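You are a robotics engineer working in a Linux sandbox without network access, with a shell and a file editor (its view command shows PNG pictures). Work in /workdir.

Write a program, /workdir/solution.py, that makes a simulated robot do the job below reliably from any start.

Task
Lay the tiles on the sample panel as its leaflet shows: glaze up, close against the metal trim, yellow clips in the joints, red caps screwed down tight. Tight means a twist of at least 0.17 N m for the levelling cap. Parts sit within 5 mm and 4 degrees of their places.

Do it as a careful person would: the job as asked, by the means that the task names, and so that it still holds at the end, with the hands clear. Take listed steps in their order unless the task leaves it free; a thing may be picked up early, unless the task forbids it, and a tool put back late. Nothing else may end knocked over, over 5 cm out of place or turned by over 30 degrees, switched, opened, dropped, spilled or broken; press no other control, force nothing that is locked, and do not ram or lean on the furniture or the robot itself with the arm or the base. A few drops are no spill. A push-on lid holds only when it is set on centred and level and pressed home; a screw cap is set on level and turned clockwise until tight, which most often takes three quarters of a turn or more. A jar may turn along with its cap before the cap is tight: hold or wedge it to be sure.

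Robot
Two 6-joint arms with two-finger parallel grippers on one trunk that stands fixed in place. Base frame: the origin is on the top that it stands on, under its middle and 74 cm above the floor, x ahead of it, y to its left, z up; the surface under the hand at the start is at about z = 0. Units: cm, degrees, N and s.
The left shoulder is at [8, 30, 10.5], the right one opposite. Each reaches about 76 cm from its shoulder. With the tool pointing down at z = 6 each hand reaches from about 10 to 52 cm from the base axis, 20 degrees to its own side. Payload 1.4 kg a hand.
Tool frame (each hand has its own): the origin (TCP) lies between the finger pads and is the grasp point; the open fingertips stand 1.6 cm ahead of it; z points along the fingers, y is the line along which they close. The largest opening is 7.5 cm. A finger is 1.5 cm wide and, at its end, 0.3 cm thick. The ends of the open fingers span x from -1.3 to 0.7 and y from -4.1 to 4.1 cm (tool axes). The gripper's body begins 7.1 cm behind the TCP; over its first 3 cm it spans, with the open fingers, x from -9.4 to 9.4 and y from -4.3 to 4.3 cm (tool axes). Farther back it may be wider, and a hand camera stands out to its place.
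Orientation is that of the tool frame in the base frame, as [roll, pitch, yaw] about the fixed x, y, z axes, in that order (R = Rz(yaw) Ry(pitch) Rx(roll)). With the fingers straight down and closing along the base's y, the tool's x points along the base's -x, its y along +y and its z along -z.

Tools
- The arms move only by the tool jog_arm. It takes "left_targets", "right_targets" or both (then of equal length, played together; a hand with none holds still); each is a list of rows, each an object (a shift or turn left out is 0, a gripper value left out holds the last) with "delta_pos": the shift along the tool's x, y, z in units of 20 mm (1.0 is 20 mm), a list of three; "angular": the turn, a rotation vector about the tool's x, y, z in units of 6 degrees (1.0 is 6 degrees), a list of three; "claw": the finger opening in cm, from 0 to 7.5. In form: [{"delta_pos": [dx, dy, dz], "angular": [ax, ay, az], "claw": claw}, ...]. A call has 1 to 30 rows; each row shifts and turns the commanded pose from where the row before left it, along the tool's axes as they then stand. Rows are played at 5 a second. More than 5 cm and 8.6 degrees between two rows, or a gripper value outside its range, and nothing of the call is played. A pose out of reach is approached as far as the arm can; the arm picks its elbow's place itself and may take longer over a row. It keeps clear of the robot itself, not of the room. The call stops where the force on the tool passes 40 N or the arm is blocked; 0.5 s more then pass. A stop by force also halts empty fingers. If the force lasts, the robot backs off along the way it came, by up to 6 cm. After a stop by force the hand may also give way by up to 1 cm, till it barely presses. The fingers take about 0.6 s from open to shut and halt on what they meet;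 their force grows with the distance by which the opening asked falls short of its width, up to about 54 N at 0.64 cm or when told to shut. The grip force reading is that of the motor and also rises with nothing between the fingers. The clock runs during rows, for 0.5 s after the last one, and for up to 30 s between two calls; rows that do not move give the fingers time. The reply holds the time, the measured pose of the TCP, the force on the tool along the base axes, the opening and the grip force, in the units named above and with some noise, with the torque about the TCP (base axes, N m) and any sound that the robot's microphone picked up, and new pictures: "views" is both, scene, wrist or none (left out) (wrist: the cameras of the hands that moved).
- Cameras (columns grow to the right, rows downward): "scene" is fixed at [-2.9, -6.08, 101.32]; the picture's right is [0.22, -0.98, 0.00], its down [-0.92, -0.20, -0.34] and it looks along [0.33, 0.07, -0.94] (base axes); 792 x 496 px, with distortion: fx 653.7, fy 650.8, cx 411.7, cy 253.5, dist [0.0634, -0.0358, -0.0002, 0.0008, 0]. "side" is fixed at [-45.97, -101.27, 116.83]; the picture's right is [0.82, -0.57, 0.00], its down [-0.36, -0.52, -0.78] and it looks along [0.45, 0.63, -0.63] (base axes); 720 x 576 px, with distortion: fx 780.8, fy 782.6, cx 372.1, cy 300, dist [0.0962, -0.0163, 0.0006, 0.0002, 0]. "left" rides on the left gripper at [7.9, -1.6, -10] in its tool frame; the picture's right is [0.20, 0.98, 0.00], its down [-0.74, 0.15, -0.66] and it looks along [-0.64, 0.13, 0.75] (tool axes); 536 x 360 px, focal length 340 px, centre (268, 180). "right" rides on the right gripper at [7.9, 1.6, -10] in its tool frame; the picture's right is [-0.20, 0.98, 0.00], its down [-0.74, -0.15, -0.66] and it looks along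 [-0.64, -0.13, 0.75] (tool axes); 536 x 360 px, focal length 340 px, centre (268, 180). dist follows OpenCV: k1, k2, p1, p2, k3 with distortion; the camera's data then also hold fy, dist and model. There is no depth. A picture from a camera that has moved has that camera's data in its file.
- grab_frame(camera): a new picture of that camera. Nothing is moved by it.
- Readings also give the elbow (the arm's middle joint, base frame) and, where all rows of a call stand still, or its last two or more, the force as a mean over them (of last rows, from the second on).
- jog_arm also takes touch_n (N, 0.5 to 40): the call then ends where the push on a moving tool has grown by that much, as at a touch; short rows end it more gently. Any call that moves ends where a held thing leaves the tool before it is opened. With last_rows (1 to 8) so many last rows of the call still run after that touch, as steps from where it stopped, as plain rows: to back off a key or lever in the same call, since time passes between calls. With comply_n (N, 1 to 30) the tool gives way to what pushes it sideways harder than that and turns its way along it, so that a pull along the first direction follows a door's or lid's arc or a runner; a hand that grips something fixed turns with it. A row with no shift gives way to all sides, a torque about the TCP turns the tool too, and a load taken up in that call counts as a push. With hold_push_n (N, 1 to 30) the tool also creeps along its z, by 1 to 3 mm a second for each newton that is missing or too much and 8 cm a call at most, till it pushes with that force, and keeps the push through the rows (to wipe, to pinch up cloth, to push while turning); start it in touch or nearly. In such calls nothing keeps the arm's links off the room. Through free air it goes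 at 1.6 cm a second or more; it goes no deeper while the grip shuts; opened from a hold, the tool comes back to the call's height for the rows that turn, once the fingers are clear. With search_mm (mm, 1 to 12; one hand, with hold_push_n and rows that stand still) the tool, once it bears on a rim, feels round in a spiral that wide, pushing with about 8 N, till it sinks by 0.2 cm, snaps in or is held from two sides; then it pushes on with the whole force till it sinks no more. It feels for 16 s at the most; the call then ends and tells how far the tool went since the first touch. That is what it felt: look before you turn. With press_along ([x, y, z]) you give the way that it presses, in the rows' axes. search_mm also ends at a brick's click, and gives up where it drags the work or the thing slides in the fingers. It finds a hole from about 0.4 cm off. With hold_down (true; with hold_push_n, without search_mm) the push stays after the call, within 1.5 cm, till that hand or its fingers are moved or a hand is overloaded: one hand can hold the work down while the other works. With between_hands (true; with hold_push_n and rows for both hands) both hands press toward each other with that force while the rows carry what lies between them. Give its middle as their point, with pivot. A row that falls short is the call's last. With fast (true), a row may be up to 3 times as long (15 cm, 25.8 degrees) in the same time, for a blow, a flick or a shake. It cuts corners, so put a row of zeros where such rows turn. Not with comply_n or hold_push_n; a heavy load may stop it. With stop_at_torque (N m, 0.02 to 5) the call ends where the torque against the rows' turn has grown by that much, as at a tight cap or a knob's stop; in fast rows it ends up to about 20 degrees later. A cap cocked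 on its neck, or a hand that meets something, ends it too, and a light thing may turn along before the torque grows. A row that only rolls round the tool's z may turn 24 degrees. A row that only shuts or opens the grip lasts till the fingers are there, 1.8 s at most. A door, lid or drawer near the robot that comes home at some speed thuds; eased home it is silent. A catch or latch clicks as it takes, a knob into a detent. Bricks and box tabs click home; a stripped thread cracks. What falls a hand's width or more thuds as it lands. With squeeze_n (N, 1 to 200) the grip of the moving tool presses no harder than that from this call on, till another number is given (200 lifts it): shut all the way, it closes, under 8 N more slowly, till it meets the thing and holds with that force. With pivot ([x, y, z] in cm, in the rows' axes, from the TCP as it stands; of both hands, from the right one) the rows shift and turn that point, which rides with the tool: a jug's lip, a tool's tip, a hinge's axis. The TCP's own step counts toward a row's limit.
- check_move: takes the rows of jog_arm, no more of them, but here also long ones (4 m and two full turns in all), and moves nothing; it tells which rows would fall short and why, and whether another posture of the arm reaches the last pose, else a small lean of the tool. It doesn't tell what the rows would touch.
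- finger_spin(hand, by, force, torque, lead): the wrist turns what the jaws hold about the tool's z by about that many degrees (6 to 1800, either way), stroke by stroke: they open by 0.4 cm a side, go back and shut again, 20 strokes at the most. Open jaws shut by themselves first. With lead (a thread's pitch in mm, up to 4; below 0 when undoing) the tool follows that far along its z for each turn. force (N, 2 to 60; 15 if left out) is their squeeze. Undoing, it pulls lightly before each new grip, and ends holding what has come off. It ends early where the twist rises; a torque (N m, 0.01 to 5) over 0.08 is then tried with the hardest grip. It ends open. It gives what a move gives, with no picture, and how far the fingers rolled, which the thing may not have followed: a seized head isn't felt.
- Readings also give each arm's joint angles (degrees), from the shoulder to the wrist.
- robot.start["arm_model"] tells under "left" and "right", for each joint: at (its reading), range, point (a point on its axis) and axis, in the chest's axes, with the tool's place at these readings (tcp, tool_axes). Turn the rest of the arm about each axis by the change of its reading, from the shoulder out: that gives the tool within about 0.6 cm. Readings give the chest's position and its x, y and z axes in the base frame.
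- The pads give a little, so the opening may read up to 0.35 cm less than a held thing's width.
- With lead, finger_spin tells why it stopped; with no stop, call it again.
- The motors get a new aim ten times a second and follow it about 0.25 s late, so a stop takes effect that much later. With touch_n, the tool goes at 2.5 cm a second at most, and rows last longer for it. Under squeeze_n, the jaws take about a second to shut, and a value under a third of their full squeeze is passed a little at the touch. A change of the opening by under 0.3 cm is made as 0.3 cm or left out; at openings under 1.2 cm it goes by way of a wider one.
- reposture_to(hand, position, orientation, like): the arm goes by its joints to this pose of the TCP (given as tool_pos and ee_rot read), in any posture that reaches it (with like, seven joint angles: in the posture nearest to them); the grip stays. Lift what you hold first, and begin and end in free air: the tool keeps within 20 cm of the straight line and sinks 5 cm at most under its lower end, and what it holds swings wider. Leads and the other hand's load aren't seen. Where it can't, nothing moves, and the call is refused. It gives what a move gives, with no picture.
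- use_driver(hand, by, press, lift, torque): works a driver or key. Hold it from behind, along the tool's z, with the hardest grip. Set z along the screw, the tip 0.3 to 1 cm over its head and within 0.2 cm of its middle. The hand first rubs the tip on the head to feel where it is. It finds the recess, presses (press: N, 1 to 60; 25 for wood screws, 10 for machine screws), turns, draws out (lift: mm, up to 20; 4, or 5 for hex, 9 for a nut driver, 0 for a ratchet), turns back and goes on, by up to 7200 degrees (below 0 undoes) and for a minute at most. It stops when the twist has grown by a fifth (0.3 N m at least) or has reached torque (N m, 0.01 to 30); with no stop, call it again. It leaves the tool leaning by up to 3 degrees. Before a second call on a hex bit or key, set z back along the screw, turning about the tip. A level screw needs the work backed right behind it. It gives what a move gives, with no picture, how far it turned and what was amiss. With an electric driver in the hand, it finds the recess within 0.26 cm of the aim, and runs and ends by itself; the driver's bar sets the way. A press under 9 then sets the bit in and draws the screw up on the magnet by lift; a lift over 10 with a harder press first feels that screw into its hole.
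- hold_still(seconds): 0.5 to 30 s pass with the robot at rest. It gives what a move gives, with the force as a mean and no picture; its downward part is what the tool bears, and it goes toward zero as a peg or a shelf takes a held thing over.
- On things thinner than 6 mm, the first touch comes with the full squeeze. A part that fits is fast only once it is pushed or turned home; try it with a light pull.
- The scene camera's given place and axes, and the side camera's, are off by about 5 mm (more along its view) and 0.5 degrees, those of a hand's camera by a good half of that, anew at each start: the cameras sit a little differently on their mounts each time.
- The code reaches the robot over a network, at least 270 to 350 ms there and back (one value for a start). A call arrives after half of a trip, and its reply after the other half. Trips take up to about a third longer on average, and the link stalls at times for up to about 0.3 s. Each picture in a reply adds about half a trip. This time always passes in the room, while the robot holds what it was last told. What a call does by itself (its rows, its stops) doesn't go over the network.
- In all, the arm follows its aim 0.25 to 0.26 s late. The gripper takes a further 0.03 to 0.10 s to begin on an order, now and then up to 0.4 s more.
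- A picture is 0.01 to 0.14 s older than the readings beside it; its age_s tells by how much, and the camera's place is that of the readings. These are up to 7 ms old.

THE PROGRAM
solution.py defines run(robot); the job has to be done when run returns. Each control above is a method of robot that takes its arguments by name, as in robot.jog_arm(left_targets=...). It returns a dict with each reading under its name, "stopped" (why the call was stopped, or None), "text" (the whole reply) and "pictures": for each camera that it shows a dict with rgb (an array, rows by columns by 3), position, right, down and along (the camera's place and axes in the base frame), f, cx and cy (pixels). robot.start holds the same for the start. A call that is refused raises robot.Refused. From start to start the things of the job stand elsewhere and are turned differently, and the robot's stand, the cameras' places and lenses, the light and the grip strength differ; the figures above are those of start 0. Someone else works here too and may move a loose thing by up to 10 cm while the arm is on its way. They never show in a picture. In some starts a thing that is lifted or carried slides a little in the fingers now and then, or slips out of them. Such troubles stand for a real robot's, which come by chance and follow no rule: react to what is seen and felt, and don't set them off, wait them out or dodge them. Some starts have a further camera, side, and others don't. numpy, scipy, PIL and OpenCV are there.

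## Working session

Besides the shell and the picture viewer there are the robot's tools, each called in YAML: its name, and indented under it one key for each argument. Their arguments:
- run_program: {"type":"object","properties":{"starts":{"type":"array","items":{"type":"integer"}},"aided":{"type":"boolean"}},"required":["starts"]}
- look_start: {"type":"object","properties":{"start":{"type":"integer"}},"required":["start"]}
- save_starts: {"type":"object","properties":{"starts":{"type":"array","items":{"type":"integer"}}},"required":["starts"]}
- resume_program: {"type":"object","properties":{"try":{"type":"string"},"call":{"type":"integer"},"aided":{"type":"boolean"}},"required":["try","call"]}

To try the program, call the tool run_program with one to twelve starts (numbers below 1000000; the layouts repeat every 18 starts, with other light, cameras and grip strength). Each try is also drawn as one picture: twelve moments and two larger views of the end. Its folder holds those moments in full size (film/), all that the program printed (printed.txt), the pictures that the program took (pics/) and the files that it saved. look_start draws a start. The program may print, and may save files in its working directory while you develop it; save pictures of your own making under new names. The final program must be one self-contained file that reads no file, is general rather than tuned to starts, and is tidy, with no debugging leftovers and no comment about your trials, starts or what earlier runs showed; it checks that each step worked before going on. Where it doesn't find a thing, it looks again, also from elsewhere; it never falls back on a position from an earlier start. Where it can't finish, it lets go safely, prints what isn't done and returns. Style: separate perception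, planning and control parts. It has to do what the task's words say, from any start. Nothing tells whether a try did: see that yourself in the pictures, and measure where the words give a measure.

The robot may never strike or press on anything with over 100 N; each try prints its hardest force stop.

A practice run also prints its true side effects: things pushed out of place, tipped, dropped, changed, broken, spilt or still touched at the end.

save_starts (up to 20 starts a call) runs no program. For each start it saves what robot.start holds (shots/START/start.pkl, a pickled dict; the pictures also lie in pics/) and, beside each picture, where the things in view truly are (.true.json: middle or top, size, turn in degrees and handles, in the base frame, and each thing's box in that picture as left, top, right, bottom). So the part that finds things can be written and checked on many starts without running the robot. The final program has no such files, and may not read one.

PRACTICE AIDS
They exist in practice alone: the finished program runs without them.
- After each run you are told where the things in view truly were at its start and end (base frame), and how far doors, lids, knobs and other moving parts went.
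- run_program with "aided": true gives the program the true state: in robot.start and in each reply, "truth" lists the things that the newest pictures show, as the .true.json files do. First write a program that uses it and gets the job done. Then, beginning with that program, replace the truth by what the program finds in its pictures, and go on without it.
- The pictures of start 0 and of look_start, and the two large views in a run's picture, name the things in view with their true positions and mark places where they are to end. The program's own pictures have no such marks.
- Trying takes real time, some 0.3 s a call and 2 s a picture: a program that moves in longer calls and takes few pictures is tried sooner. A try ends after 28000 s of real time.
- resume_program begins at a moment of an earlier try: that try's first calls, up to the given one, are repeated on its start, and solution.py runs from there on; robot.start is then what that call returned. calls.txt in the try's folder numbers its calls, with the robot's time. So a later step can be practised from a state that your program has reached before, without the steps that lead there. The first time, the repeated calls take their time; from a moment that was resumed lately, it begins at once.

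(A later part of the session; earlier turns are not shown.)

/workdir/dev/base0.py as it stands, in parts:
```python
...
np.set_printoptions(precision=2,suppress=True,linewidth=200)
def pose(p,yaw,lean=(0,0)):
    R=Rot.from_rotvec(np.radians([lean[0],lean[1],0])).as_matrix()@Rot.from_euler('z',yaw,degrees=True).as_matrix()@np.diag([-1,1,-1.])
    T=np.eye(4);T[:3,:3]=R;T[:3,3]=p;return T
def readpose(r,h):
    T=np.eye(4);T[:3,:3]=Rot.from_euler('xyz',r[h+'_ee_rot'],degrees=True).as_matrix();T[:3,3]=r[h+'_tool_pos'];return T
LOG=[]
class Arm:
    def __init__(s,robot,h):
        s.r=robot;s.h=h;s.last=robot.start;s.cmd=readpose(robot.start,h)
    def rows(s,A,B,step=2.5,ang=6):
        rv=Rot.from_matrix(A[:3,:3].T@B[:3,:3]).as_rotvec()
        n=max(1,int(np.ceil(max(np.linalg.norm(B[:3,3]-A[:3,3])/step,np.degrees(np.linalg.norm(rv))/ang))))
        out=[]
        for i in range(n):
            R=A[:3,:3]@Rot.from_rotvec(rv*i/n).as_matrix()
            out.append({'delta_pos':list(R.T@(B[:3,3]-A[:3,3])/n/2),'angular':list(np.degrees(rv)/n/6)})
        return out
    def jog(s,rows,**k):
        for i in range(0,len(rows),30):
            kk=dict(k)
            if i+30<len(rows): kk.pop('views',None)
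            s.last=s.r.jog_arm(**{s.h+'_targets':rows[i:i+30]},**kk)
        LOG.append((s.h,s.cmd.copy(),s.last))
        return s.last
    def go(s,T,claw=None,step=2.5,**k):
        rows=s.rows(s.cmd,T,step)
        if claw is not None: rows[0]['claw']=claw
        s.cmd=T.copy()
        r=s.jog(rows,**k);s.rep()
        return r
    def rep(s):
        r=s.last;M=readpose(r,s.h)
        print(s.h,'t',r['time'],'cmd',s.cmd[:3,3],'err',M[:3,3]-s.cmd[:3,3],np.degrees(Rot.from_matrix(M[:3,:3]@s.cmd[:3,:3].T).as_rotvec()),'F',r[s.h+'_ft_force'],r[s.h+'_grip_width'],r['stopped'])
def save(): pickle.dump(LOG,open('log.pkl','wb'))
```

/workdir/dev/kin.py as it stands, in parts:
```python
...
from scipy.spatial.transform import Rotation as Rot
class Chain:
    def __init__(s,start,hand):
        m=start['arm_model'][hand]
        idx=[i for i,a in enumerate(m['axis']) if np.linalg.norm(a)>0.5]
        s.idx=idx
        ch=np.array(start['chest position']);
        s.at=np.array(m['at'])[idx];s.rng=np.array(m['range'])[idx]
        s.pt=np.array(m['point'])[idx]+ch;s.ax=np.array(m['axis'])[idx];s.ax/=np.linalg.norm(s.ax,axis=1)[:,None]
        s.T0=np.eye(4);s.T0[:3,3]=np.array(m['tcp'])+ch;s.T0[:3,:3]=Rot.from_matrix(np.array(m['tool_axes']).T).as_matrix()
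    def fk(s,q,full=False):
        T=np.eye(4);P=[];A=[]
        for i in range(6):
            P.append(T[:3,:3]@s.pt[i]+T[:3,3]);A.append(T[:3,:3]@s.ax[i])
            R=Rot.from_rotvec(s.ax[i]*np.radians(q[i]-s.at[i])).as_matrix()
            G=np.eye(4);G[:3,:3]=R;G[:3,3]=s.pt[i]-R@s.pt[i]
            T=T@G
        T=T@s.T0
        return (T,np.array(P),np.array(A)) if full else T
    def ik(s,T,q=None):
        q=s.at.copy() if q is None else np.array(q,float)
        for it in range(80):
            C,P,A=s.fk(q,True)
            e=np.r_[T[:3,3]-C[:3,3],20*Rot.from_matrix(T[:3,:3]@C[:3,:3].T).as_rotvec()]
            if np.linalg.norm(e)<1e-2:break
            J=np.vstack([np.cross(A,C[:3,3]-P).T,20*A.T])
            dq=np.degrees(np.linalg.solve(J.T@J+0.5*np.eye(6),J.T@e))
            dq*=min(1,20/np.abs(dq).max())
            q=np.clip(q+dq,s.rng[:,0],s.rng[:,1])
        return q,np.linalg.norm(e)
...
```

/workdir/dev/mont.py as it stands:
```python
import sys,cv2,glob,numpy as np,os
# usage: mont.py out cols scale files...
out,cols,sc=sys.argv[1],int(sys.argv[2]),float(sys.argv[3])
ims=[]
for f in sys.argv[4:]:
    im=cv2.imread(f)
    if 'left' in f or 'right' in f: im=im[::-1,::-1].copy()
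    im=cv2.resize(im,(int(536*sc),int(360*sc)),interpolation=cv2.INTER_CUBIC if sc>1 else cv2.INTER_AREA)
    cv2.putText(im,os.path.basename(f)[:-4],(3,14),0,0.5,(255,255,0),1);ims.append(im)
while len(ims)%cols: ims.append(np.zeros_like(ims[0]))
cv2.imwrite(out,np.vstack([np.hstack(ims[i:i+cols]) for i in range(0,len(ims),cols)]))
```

View /workdir/dev/m.png

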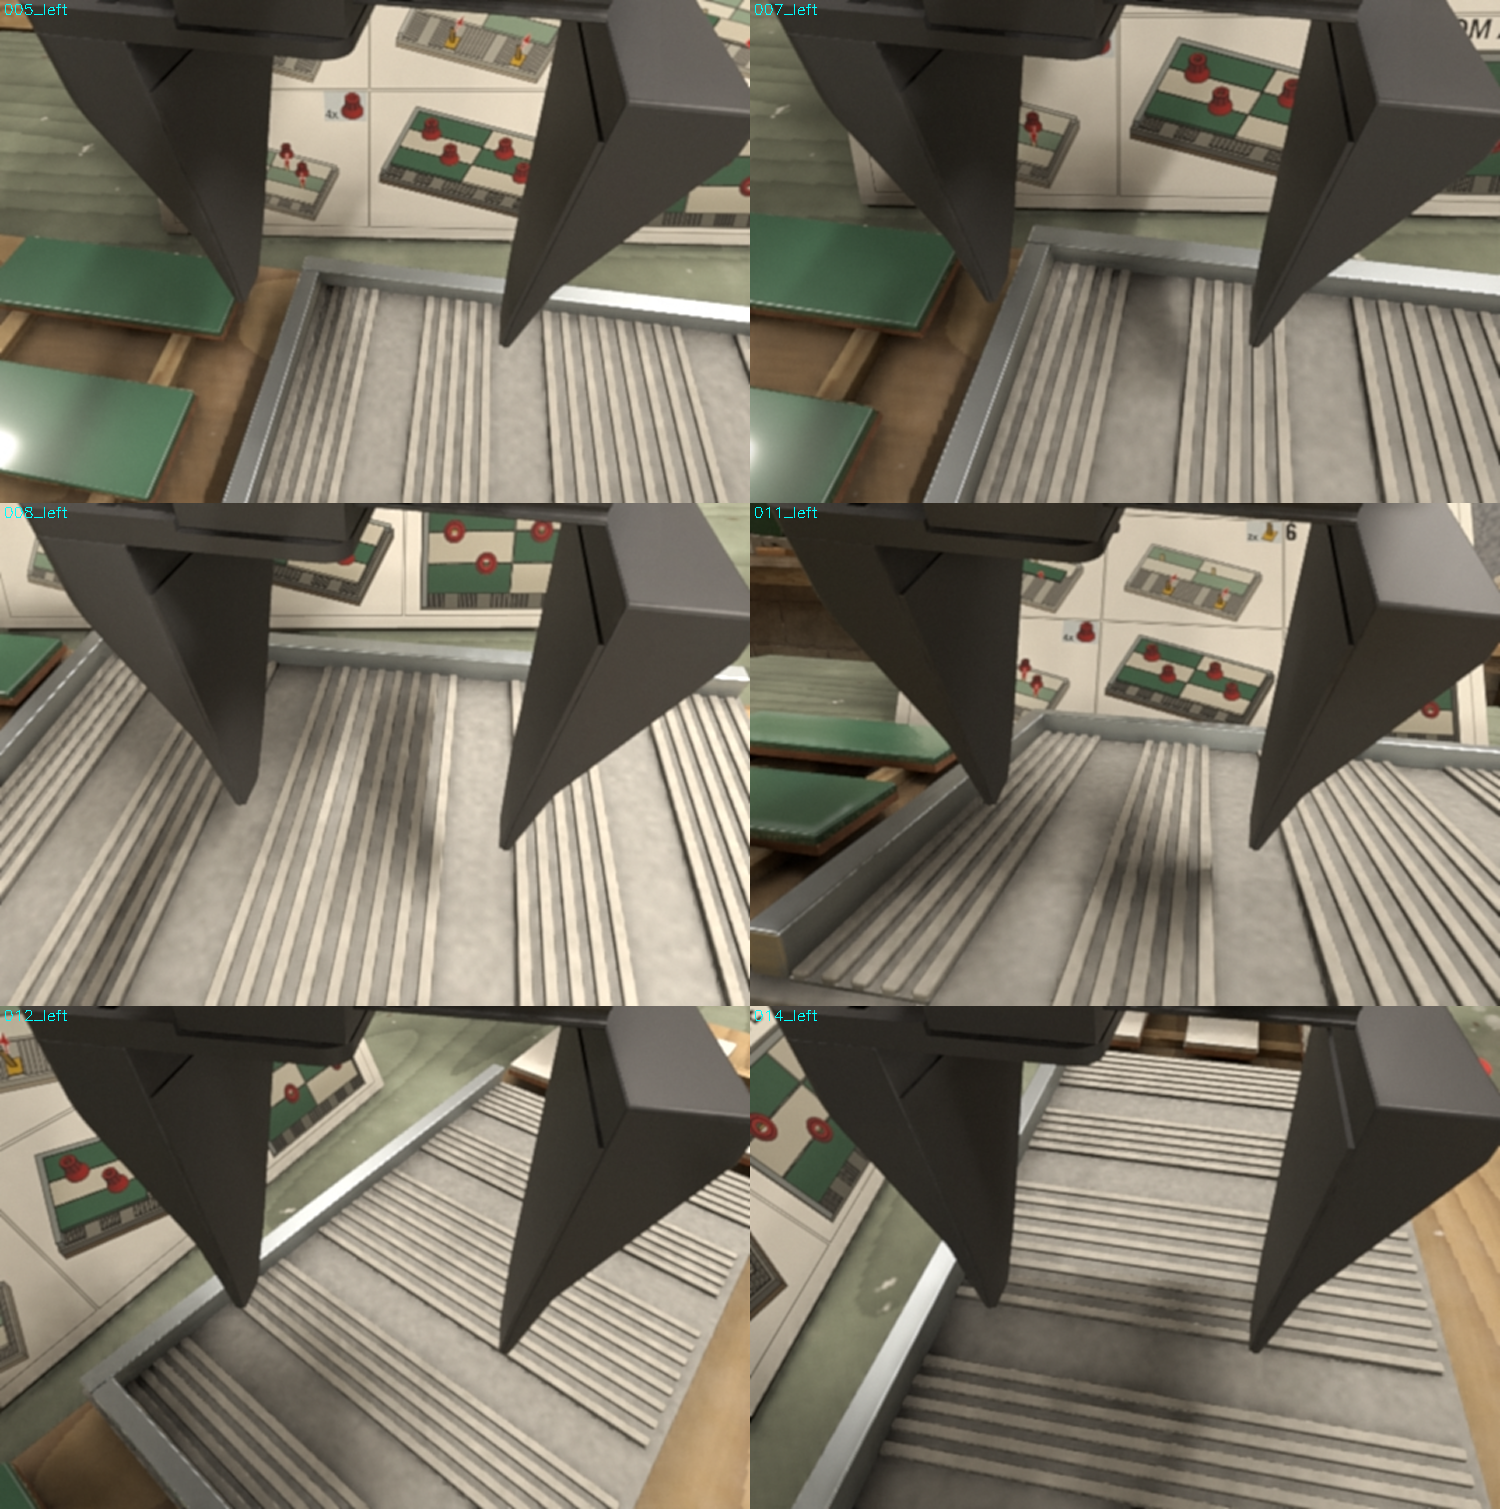

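View /workdir/dev/m2.png

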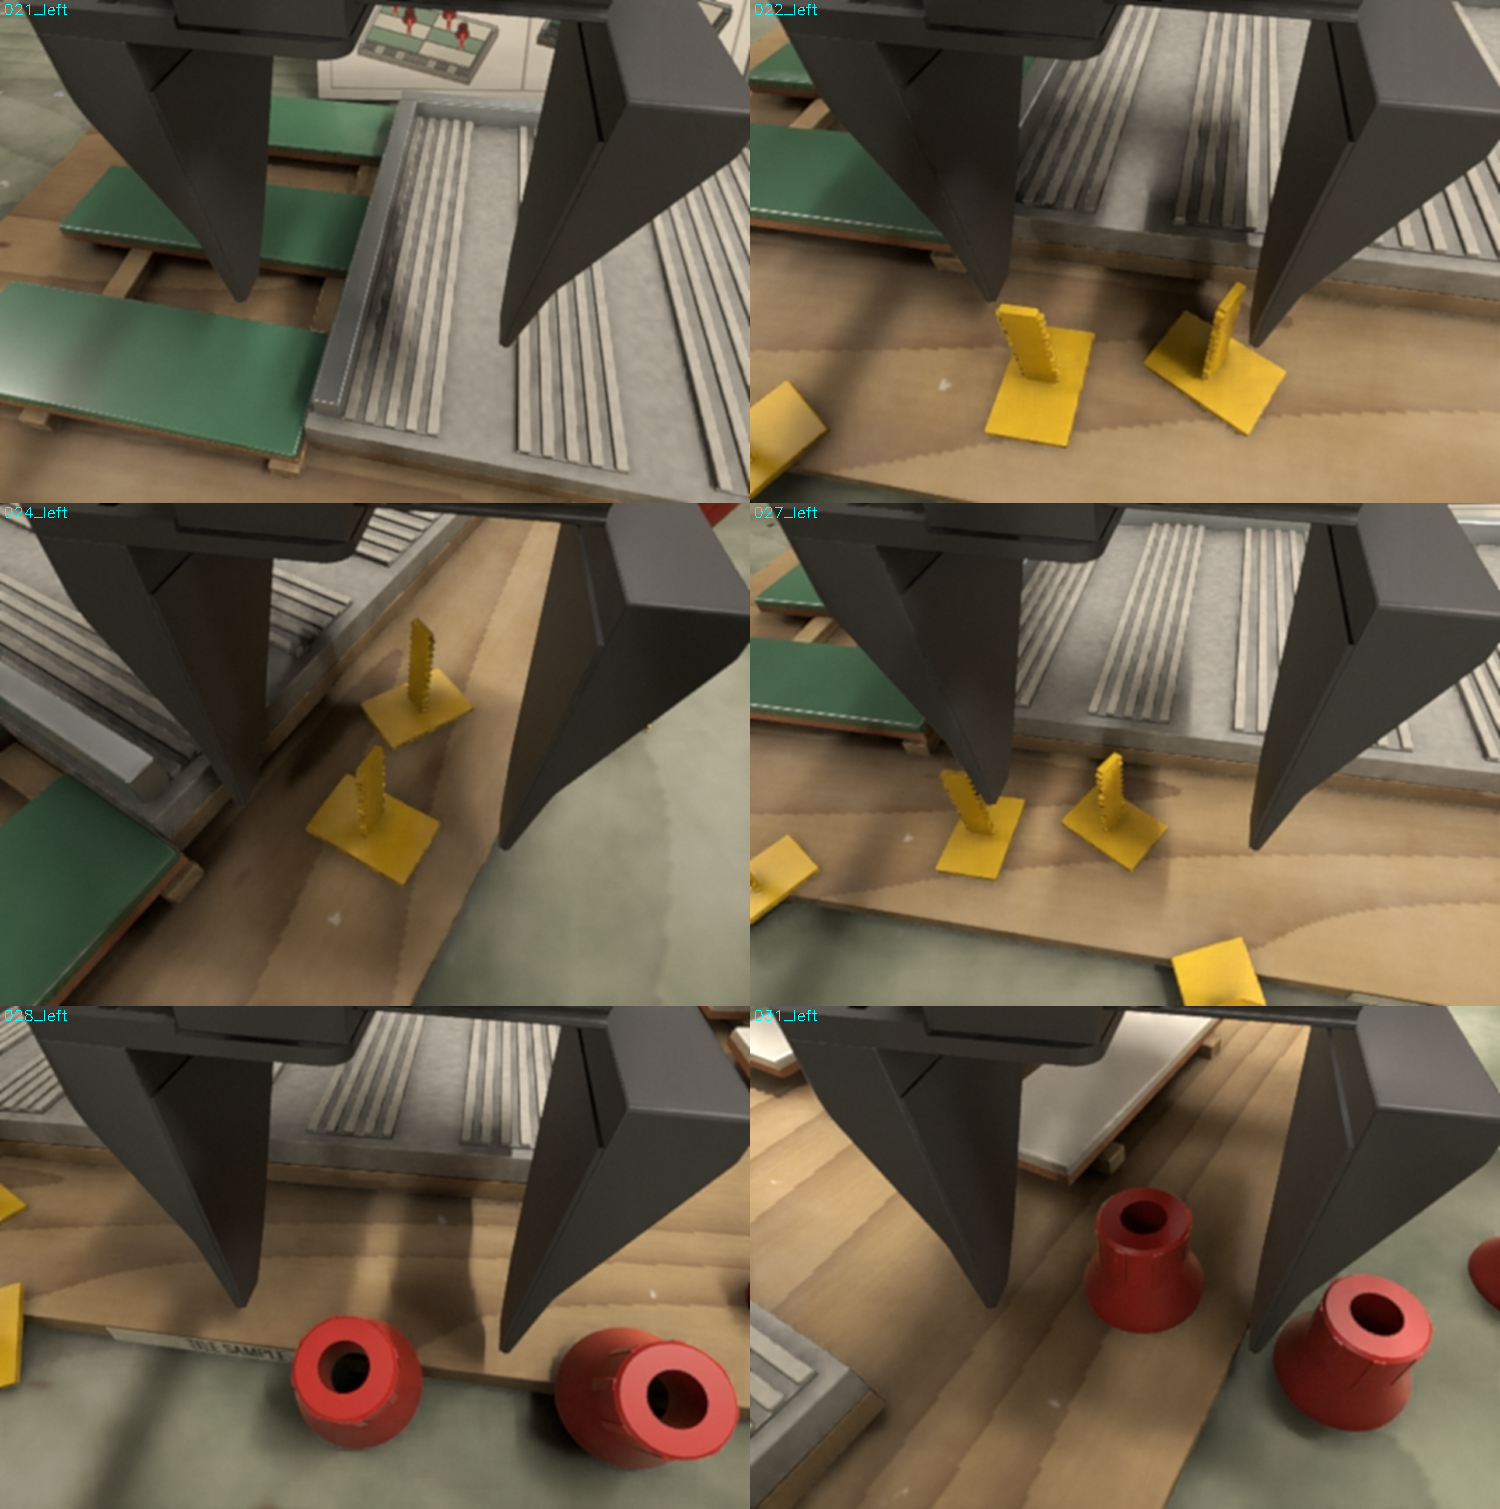

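```bash
cd /workdir
python3 - <<'E'
src=open('dev/kin.py').read()
chain=src[src.index('class Chain'):src.index('def pose')]
b=open('dev/base0.py').read()
b=b.replace("class Arm:",chain+"class Arm:").replace("s.cmd=readpose(robot.start,h)","s.cmd=readpose(robot.start,h);s.ch=Chain(robot.start,h)")
b=b.replace("        rows=s.rows(s.cmd,T,step)\n","""        if not s.ok(T): print('UNREACH',T[:3,3]);return None
        rows=s.rows(s.cmd,T,step)
""")
b=b.replace("    def rep(s):","""    def ok(s,B):
        A=s.cmd;q=np.array(s.last[s.h+'_joint angles'])[s.ch.idx]
        rv=Rot.from_matrix(A[:3,:3].T@B[:3,:3]).as_rotvec()
        for t in np.linspace(0.1,1,10):
            T=np.eye(4);T[:3,:3]=A[:3,:3]@Rot.from_rotvec(rv*t).as_matrix();T[:3,3]=A[:3,3]*(1-t)+B[:3,3]*t
            q,e=s.ch.ik(T,q)
            if e>0.05 or q[2]<12 or q[2]>170 or (q<s.ch.rng[:,0]+1).any() or (q>s.ch.rng[:,1]-1).any(): return False
        return True
    def rep(s):""")
open('dev/base0.py','w').write(b)
E
cat dev/base0.py > solution.py; cat >> solution.py <<'E'
def run(robot):
    L=Arm(robot,'left');R=Arm(robot,'right')
    LOG.append(('start',None,robot.start))
    for p,yaw,lean in [([38,24,13],0,(0,0)),([33,21,9],0,(0,0)),([33,21,9],-45,(0,0)),([40,20,9],-45,(0,0)),([42,18,9],-90,(0,0)),([34,18,9],-90,(0,0)),([34,18,12],-90,(20,0)),([34,8,9],-90,(0,0)),([42,6,9],-90,(-10,0)),([36,-4,9],-90,(-15,0)),([33,-3,9],-45,(0,0)),([31,-2,9],0,(0,0)),([42,-2,9],0,(-10,-15)),([33,9,12],0,(0,0)),([30,12,8],0,(0,-35)),([33,12,9],40,(0,0)),([40,20,9],40,(0,0)),([40,22,9],80,(0,0)),([33,22,9],70,(0,0)),([36,14,11],20,(15,0)),([36,14,11],20,(-25,0)),([30,30,12],0,(0,0)),([30,45,12],0,(0,0))]:
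        r=L.go(pose(p,yaw,lean),views='wrist')
    for p,yaw,lean in [([36,-15,12],30,(0,0)),([34,-6,10],45,(0,0)),([34,-4,9],90,(0,0)),([42,-4,9],90,(10,0)),([42,6,9],90,(30,0)),([33,6,9],90,(20,0)),([33,3,9],45,(0,0)),([30,0,9],0,(0,0)),([40,-3,9],0,(0,-15)),([34,-3,9],-20,(0,0)),([34,2,12],30,(0,-20)),([28,5,9],30,(10,-20))]:
        r=R.go(pose(p,yaw,lean),views='wrist')
    save()
E
```

```text
(no output)
```

run_program:
  starts: [0]

```text
start 0: the program ran to its end; ended at 74 s after 33 calls; force stops 0; side effects: none; picture: runs/004_start0/film.png
truly, at the start (base frame, cm): tile sample panel middle [38.5, 9.5, 2.7], turned -90.0 degrees; green brick tile middle [46.0, 37.0, 2.2], turned -90.0 degrees; white brick tile middle [46.0, -18.0, 2.2], turned -90.0 degrees; white brick tile middle [37.8, -18.0, 2.2], turned -90.0 degrees; green brick tile middle [37.8, 37.0, 2.2], turned -90.0 degrees; green brick tile middle [29.6, 37.0, 2.2], turned -90.0 degrees; white brick tile middle [29.6, -18.0, 2.2], turned -90.0 degrees; levelling clip middle [19.6, 35.0, 2.9], turned 61.0 degrees; levelling clip middle [23.0, 27.5, 2.9], turned -90.0 degrees; levelling clip middle [24.2, 22.5, 2.9], turned -28.0 degrees; levelling clip middle [17.9, 17.9, 2.5], turned 113.0 degrees; levelling cap middle [18.3, 5.3, 2.1], turned -112.0 degrees; levelling cap middle [18.7, -2.3, 2.2], turned -138.0 degrees; levelling cap middle [23.0, -8.5, 2.4], turned -90.0 degrees; levelling cap middle [11.9, -15.2, 1.5], turned 164.0 degrees; tile sample kit board middle [34.5, 9.5, 0.9], turned -90.0 degrees
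truly, at the end (base frame, cm): tile sample panel middle [38.5, 9.5, 2.7], turned -90.0 degrees; green brick tile middle [46.0, 37.0, 2.2], turned -90.0 degrees; white brick tile middle [46.0, -18.0, 2.2], turned -90.0 degrees; white brick tile middle [37.8, -18.0, 2.2], turned -90.0 degrees; green brick tile middle [37.8, 37.0, 2.2], turned -90.0 degrees; green brick tile middle [29.6, 37.0, 2.2], turned -90.0 degrees; white brick tile middle [29.6, -18.0, 2.2], turned -90.0 degrees; levelling clip middle [19.6, 35.0, 2.9], turned 61.0 degrees; levelling clip middle [23.0, 27.5, 2.9], turned -90.0 degrees; levelling clip middle [24.2, 22.5, 2.9], turned -28.0 degrees; levelling clip middle [17.9, 17.9, 2.5], turned 113.0 degrees; levelling cap middle [18.3, 5.3, 2.1], turned -112.0 degrees; levelling cap middle [18.7, -2.3, 2.2], turned -138.0 degrees; levelling cap middle [23.0, -8.5, 2.4], turned -90.0 degrees; levelling cap middle [11.9, -15.2, 1.5], turned 164.0 degrees; tile sample kit board middle [34.5, 9.5, 0.9], turned -90.0 degrees
, 0.8, -0.7] 7.5 None
left t 19.1 cmd [36. -4.  9.] err [-0.04  0.13  0.2 ] [0.2 0.  0.1] F [-1.1, 0.0, 0.0] 7.5 None
UNREACH [33. -3.  9.]
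left t 23.3 cmd [31. -2.  9.] err [-0.03 -0.23 -0.16] [ 0.1  0.2 -0.3] F [1.9, -2.0, -0.3] 7.5 None
left t 25.3 cmd [42. -2.  9.] err [-0.1   0.01  0.17] [0.03 0.12 0.26] F [-2.1, 1.4, -1.4] 7.5 None
left t 27.5 cmd [33.  9. 12.] err [ 0.12 -0.3  -0.14] [ 0.1 -0.1  0.1] F [2.1, -2.2, 1.1] 7.5 None
left t 29.7 cmd [30. 12.  8.] err [ 0.   -0.03  0.  ] [0.25 0.2  0.07] F [0.5, -0.4, 0.8] 7.5 None
left t 32.5 cmd [33. 12.  9.] err [-0.14 -0.05  0.05] [ 0.2  -0.09 -0.5 ] F [-1.6, 1.4, -1.1] 7.5 None
left t 34.5 cmd [40. 20.  9.] err [-0.09  0.03  0.1 ] [ 0.41 -0.18  0.  ] F [-2.2, 0.2, -1.8] 7.5 None
left t 36.9 cmd [40. 22.  9.] err [-0.03 -0.17 -0.04] [ 0.21  0.57 -0.5 ] F [-0.1, 0.4, 0.5] 7.5 None
left t 38.5 cmd [33. 22.  9.] err [-0.02  0.    0.02] [0.24 0.66 0.3 ] F [1.0, -1.3, 1.0] 7.5 None
left t 41.3 cmd [36. 14. 11.] err [-0.01  0.05  0.13] [-0.4  -0.16  0.09] F [-0.1, 0.6, -1.2] 7.5 None
left t 43.9 cmd [36. 14. 11.] err [-0.04 -0.06  0.04] [ 0.53  0.16 -0.14] F [1.8, -0.2, 0.5] 7.5 None
left t 46.2 cmd [30. 30. 12.] err [ 0.2  -0.23  0.1 ] [-0.1 -0.   0. ] F [0.2, 0.6, 0.8] 7.5 None
left t 48.5 cmd [30. 45. 12.] err [-0.03 -0.08  0.06] [0.4 0.  0.3] F [0.2, -0.2, 0.1] 7.5 None
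right t 50.9 cmd [ 36. -15.  12.] err [-0.12  0.01  0.16] [ 0.01 -0.22 -0.2 ] F [-2.1, -0.9, -0.3] 7.5 None
right t 52.7 cmd [34. -6. 10.] err [ 0.03 -0.12  0.07] [ 0.14 -0.   -0.3 ] F [-1.3, -2.2, 0.6] 7.5 None
right t 55.2 cmd [34. -4.  9.] err [ 0.08 -0.09 -0.09] [-0.2  0.3 -0.4] F [-0.8, 0.9, 0.1] 7.5 None
right t 57.0 cmd [42. -4.  9.] err [-0.15 -0.12  0.14] [-0.2  -0.2  -0.13] F [-1.7, -1.7, -1.4] 7.5 None
right t 58.8 cmd [42.  6.  9.] err [ 0.24 -0.31  0.38] [-0.2  -0.52 -0.4 ] F [-1.5, -0.7, 0.3] 7.5 None
right t 60.6 cmd [33.  6.  9.] err [ 0.32  0.1  -0.15] [ 0.3  -0.19  0.23] F [1.8, 2.2, 1.1] 7.5 None
UNREACH [33.  3.  9.]
right t 64.9 cmd [30.  0.  9.] err [ 0.02  0.22 -0.2 ] [0.1 0.4 0.2] F [0.7, -0.1, 0.5] 7.5 None
right t 66.9 cmd [40. -3.  9.] err [-0.16  0.06  0.22] [ 0.29  0.2  -0.02] F [-0.1, 0.2, 0.3] 7.5 None
right t 68.8 cmd [34. -3.  9.] err [ 0.14 -0.04 -0.09] [-0.13 -0.06  0.2 ] F [-2.0, -0.6, 0.4] 7.5 None
right t 71.7 cmd [34.  2. 12.] err [ 0.04  0.04 -0.14] [-0.08  0.34 -0.13] F [-1.4, -1.2, -0.1] 7.5 None
right t 73.2 cmd [28.  5.  9.] err [ 0.18 -0.04 -0.11] [-0.34  0.05 -0.19] F [1.4, 0.9, 0.3] 7.5 None
```

```bash
cd /workdir; P=runs/004_start0/pics; ls $P | grep png | tr '\n' ' '; python3 dev/mont.py dev/m.png 4 0.72 $(ls $P/*left.png $P/*right.png | grep -v 000_ | head -32)
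```

```text
000_left.png 000_right.png 000_scene.png 000_side.png 001_left.png 002_left.png 003_left.png 005_left.png 006_left.png 007_left.png 009_left.png 010_left.png 011_left.png 013_left.png 014_left.png 016_left.png 017_left.png 018_left.png 020_left.png 021_left.png 022_left.png 024_left.png 025_left.png 026_left.png 028_left.png 029_left.png 030_right.png 032_right.png 033_right.png 034_right.png 036_right.png 037_right.png 038_right.png 040_right.png 041_right.png 042_right.png 044_right.png 
```

View /workdir/dev/m.png

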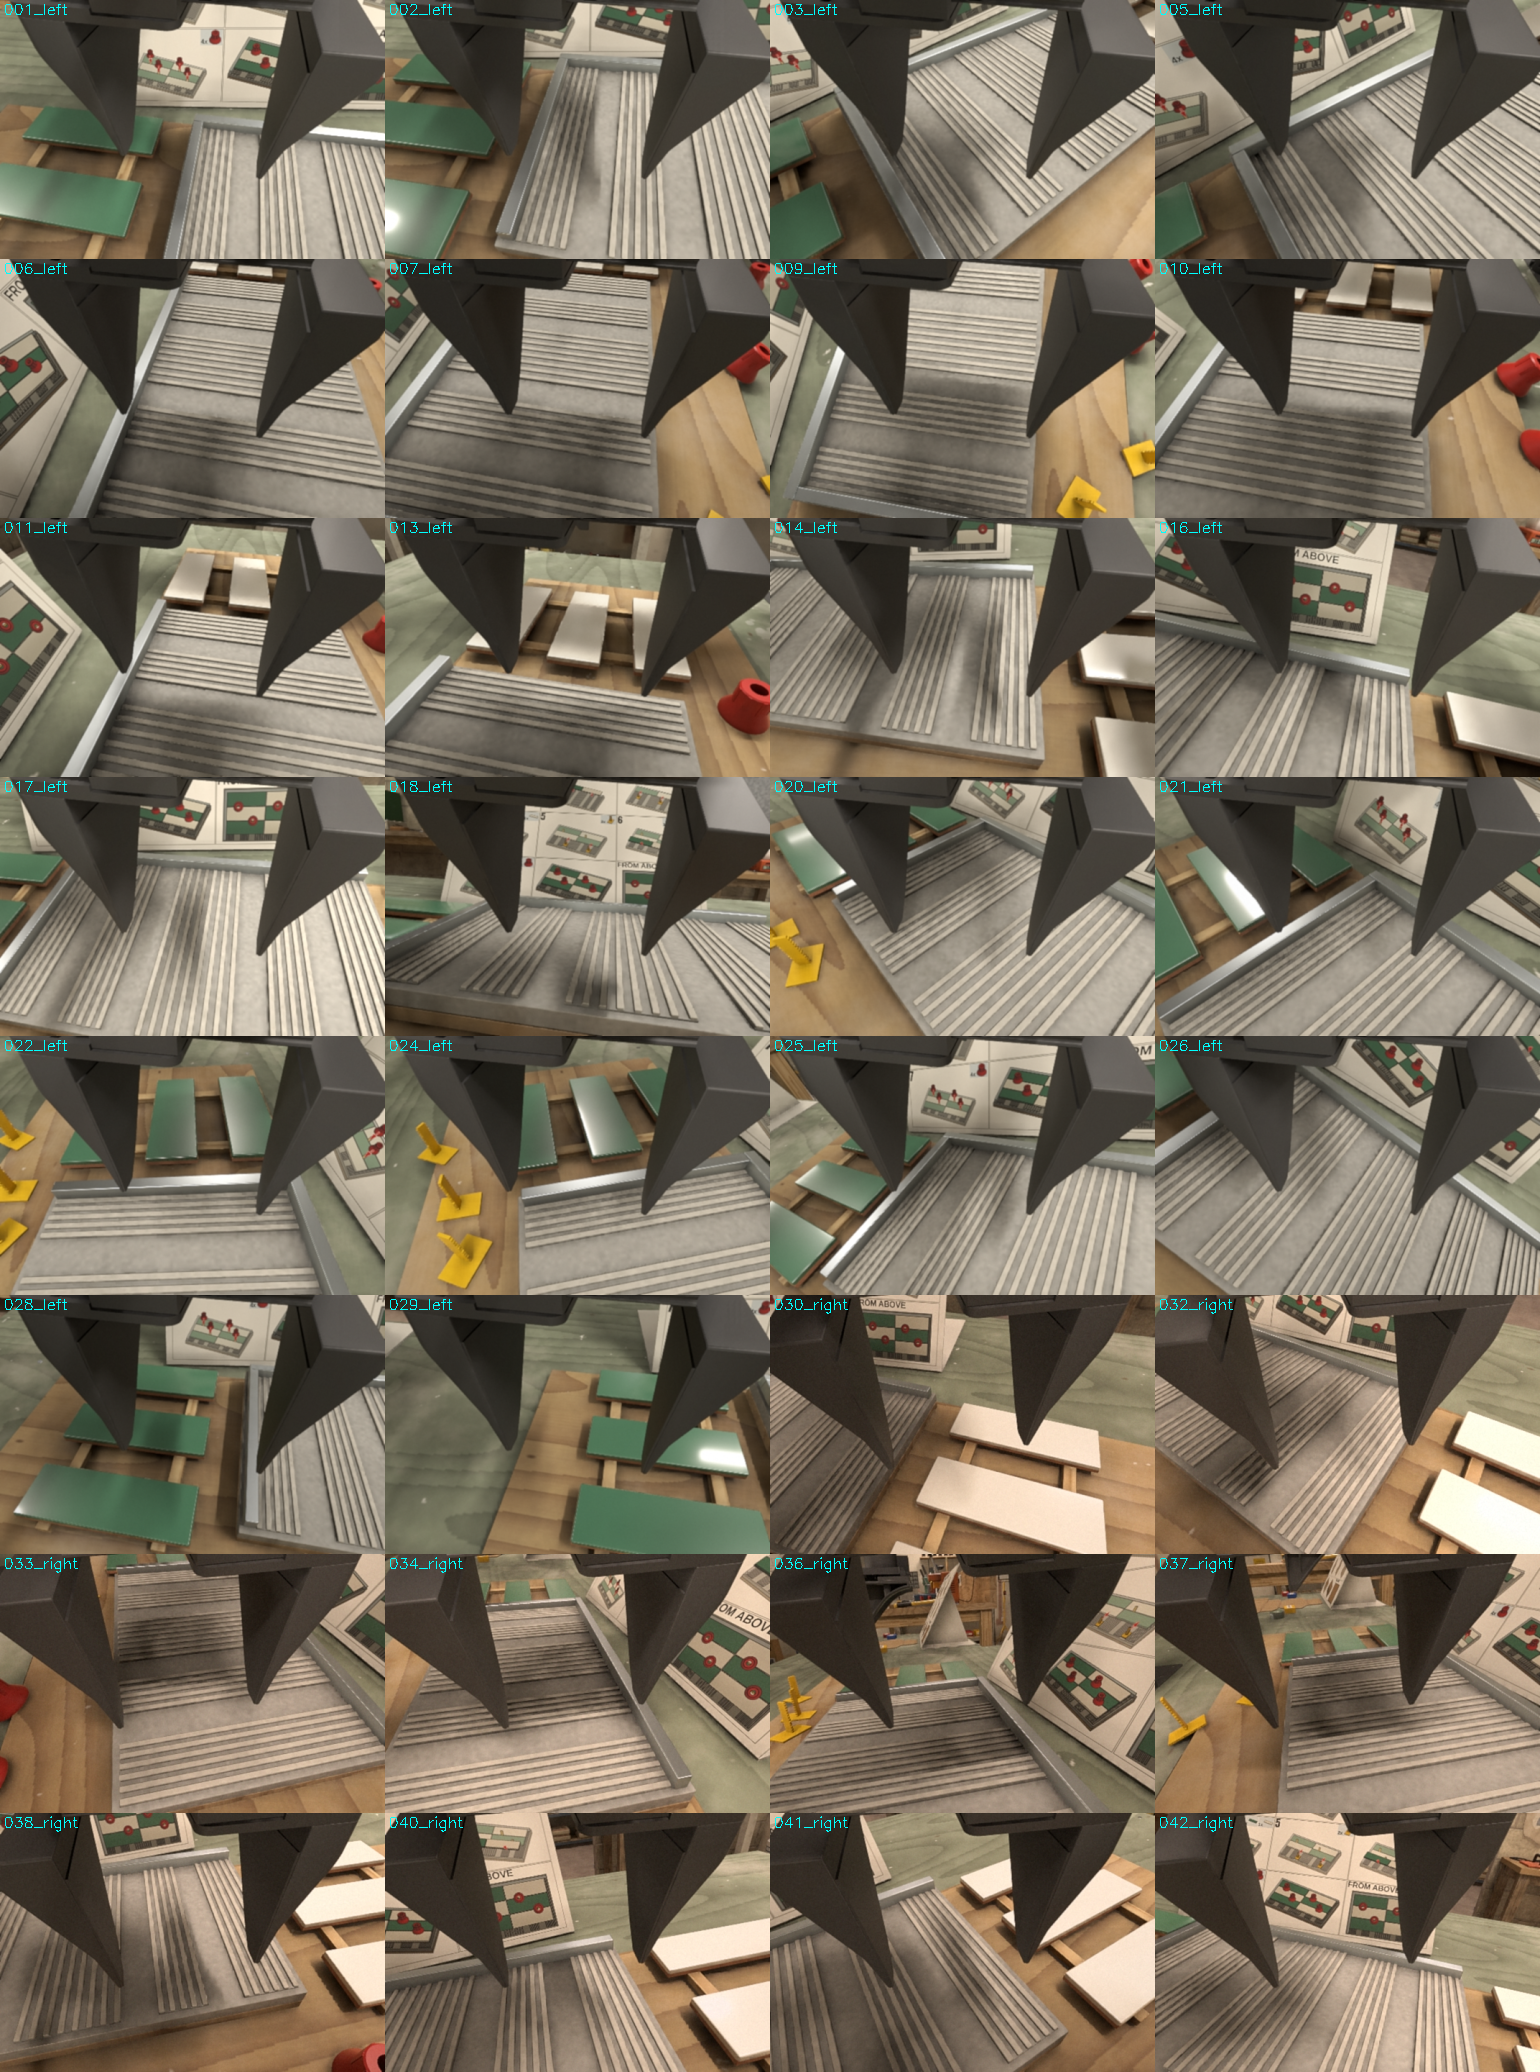

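```bash
cd /workdir; cat > dev/u.py <<'E'
import numpy as np,cv2,pickle,json
from scipy.spatial.transform import Rotation as Rot
np.set_printoptions(precision=2,suppress=True,linewidth=200)
def camT(p):
    T=np.eye(4);T[:3,:3]=Rot.from_matrix(np.array([p['right'],p['down'],p['along']]).T).as_matrix();T[:3,3]=p['position'];return T
def proj(p,X,T=None):
    T=camT(p) if T is None else T
    X=np.asarray(X,float).reshape(-1,3)
    c=(X-T[:3,3])@T[:3,:3]
    z=np.maximum(c[:,2],1e-3)
    x=c[:,0]/z;y=c[:,1]/z
    d=p.get('dist',[0]*5);r2=np.minimum(x*x+y*y,1.5)
    k=1+d[0]*r2+d[1]*r2*r2
    return np.c_[x*k*p['f']+p['cx'],y*k*p.get('fy',p['f'])+p['cy']]
def ortho(p,x0,x1,y0,y1,z,res,T=None):
    xs=np.arange(x1,x0,-1/res);ys=np.arange(y1,y0,-1/res)
    Y,X=np.meshgrid(ys,xs)
    uv=proj(p,np.c_[X.ravel(),Y.ravel(),np.full(X.size,z)],T).reshape(len(xs),len(ys),2).astype(np.float32)-0.5
    return cv2.remap(np.ascontiguousarray(p['rgb'][...,::-1]),uv[...,0],uv[...,1],cv2.INTER_CUBIC)
def grid(im,x1,y1,res,step=2):
    im=im.copy()
    for y in range(int(y1)//step*step,int(y1-im.shape[1]/res),-step):
        u=int((y1-y)*res);cv2.line(im,(u,0),(u,8),(255,255,0));cv2.putText(im,str(y),(u-6,20),0,0.4,(255,255,0))
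    for x in range(int(x1)//step*step,int(x1-im.shape[0]/res),-step):
        v=int((x1-x)*res);cv2.line(im,(0,v),(8,v),(255,255,0));cv2.putText(im,str(x),(10,v+4),0,0.4,(255,255,0))
    return im
def pics(run):
    L=pickle.load(open(run+'/log.pkl','rb'))
    return [(h,c,r,r['pictures'][h]) for h,c,r in L if h!='start' and h in r.get('pictures',{})]
E
cat > dev/t.py <<'E'
from u import *
d=pickle.load(open('../shots/17/start.pkl','rb'))
a=grid(ortho(d['pictures']['scene'],26,51,-9,28,3.2,40),51,28,40,1)
P=pics('../runs/004_start0')
b=grid(ortho(P[12][3],26,51,-9,28,3.2,40),51,28,40,1)
cv2.imwrite('m.png',np.vstack([a,b]))
E
cd dev; python3 t.py
```

```text
(no output)
```

View /workdir/dev/m.png

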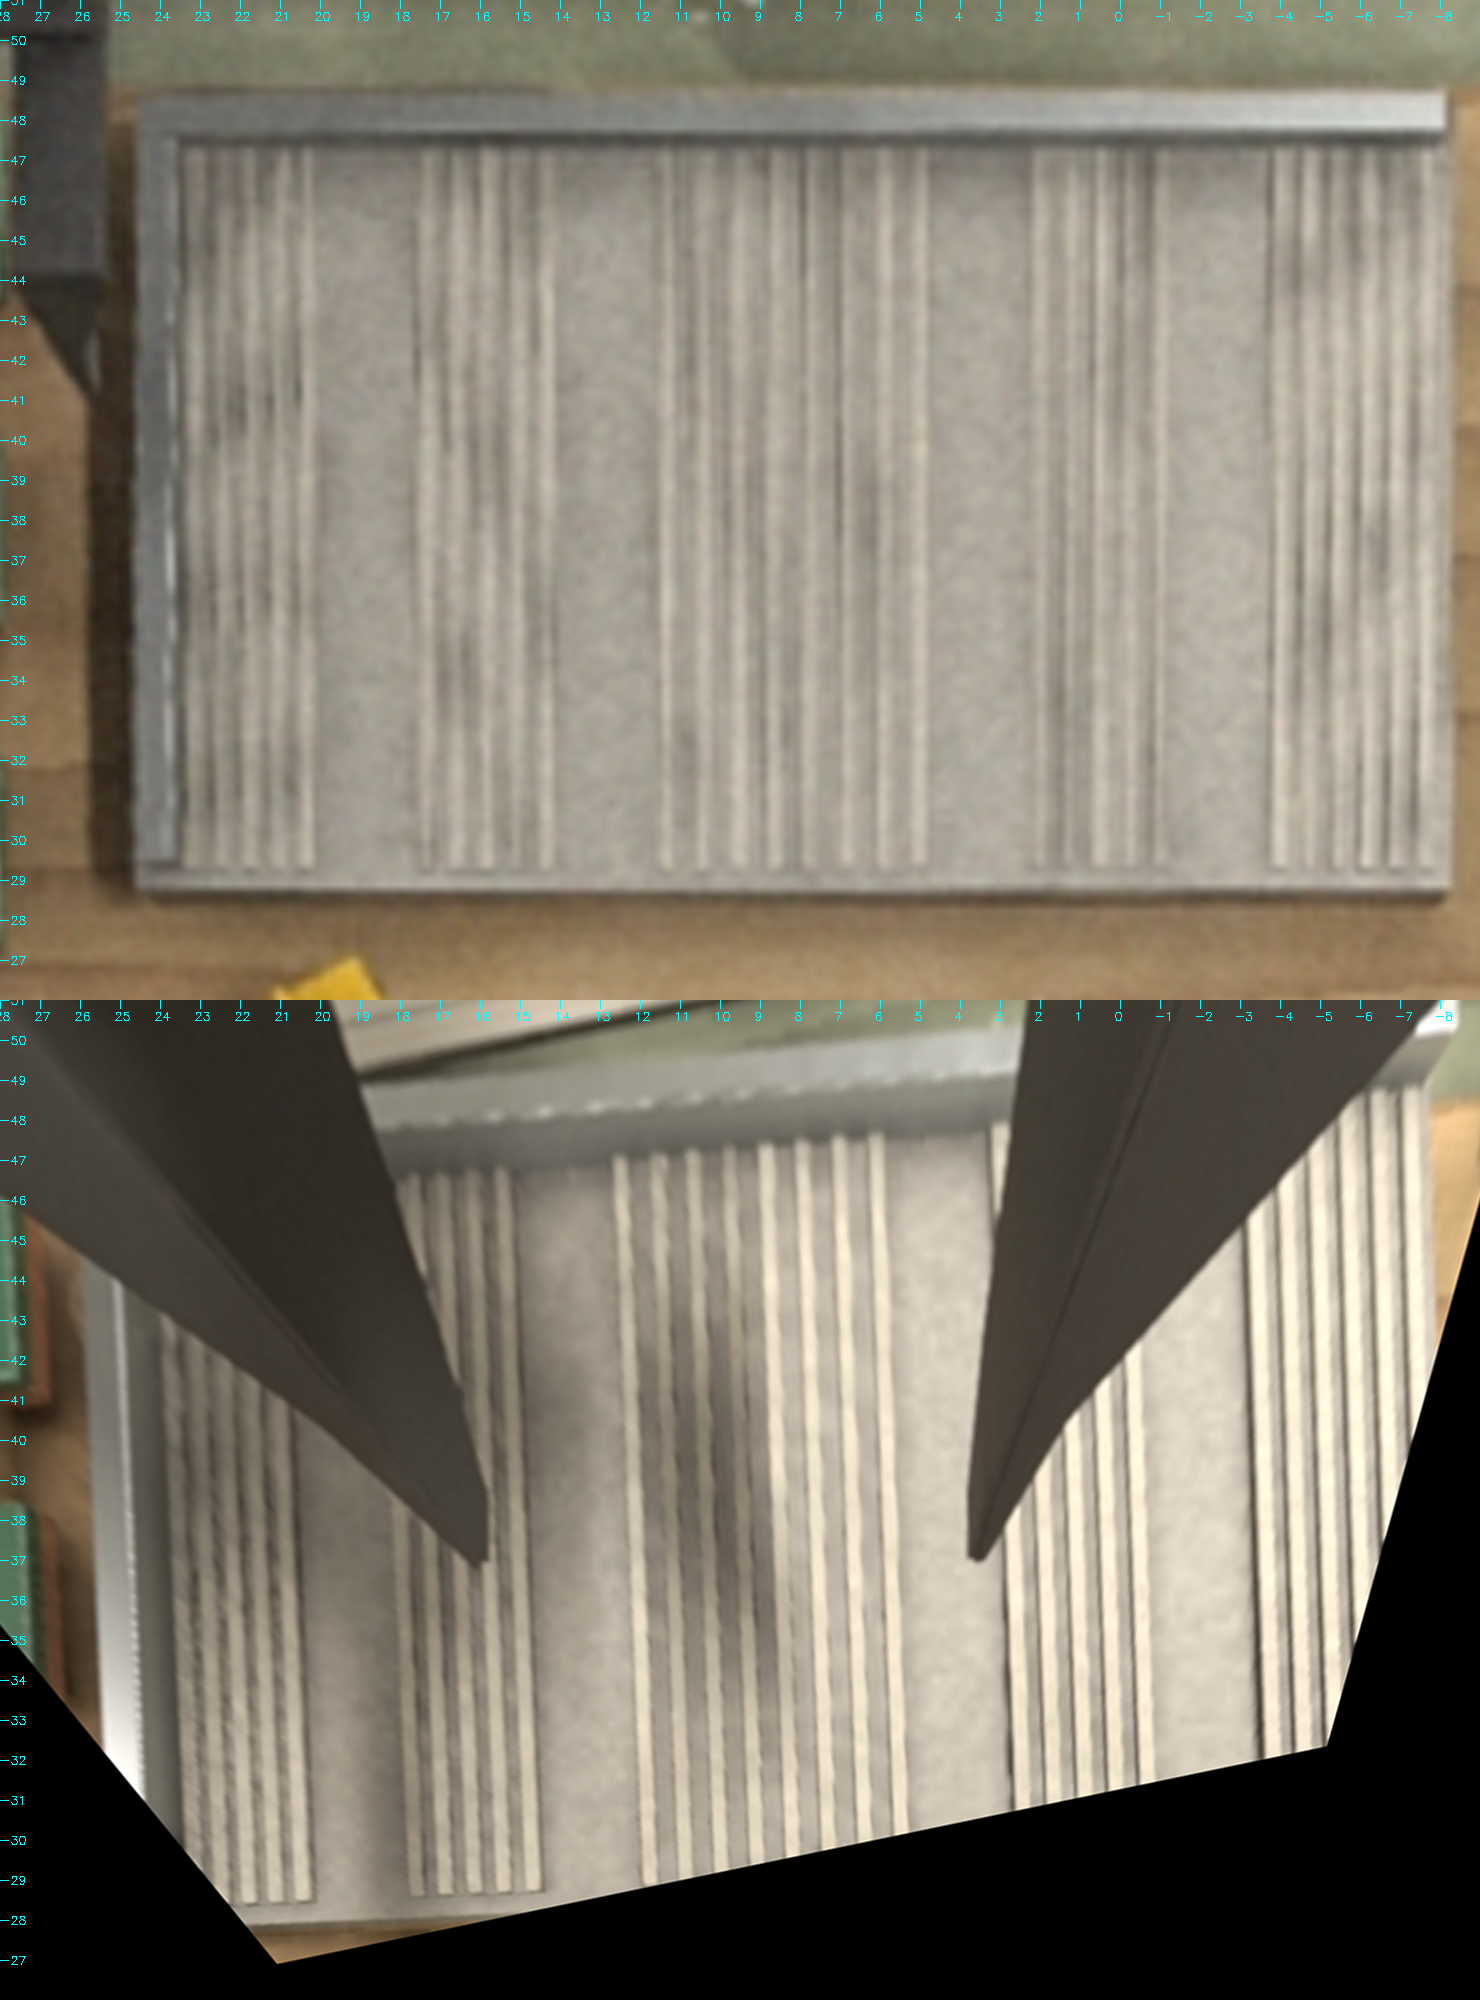

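```bash
cd /workdir; cat > dev/crop.py <<'E'
import sys,cv2,numpy as np
# crop.py out cols scale file:x0,y0,w,h ...  (coords in the rotated picture for hand cameras)
out,cols,sc=sys.argv[1],int(sys.argv[2]),float(sys.argv[3]);ims=[]
for a in sys.argv[4:]:
    f,b=a.split(':');x,y,w,h=map(int,b.split(','))
    im=cv2.imread(f)
    if 'left' in f or 'right' in f: im=im[::-1,::-1]
    c=np.zeros((h,w,3),np.uint8);s=im[y:y+h,x:x+w];c[:s.shape[0],:s.shape[1]]=s
    ims.append(cv2.resize(c,None,fx=sc,fy=sc,interpolation=cv2.INTER_CUBIC))
while len(ims)%cols: ims.append(np.zeros_like(ims[0]))
cv2.imwrite(out,np.vstack([np.hstack(ims[i:i+cols]) for i in range(0,len(ims),cols)]))
E
P=runs/004_start0/pics; Q=runs/003_start0/pics; python3 dev/crop.py dev/m.png 3 3.5 $Q/011_left.png:0,260,150,100 $Q/024_left.png:30,160,150,100 $P/034_right.png:320,260,150,100 $P/014_left.png:260,260,150,100 $P/018_left.png:100,260,150,100 $Q/007_left.png:190,150,150,100 $Q/022_left.png:150,195,150,100 $Q/022_left.png:260,195,150,100 $Q/031_left.png:200,120,150,100
```

```text
(no output)
```

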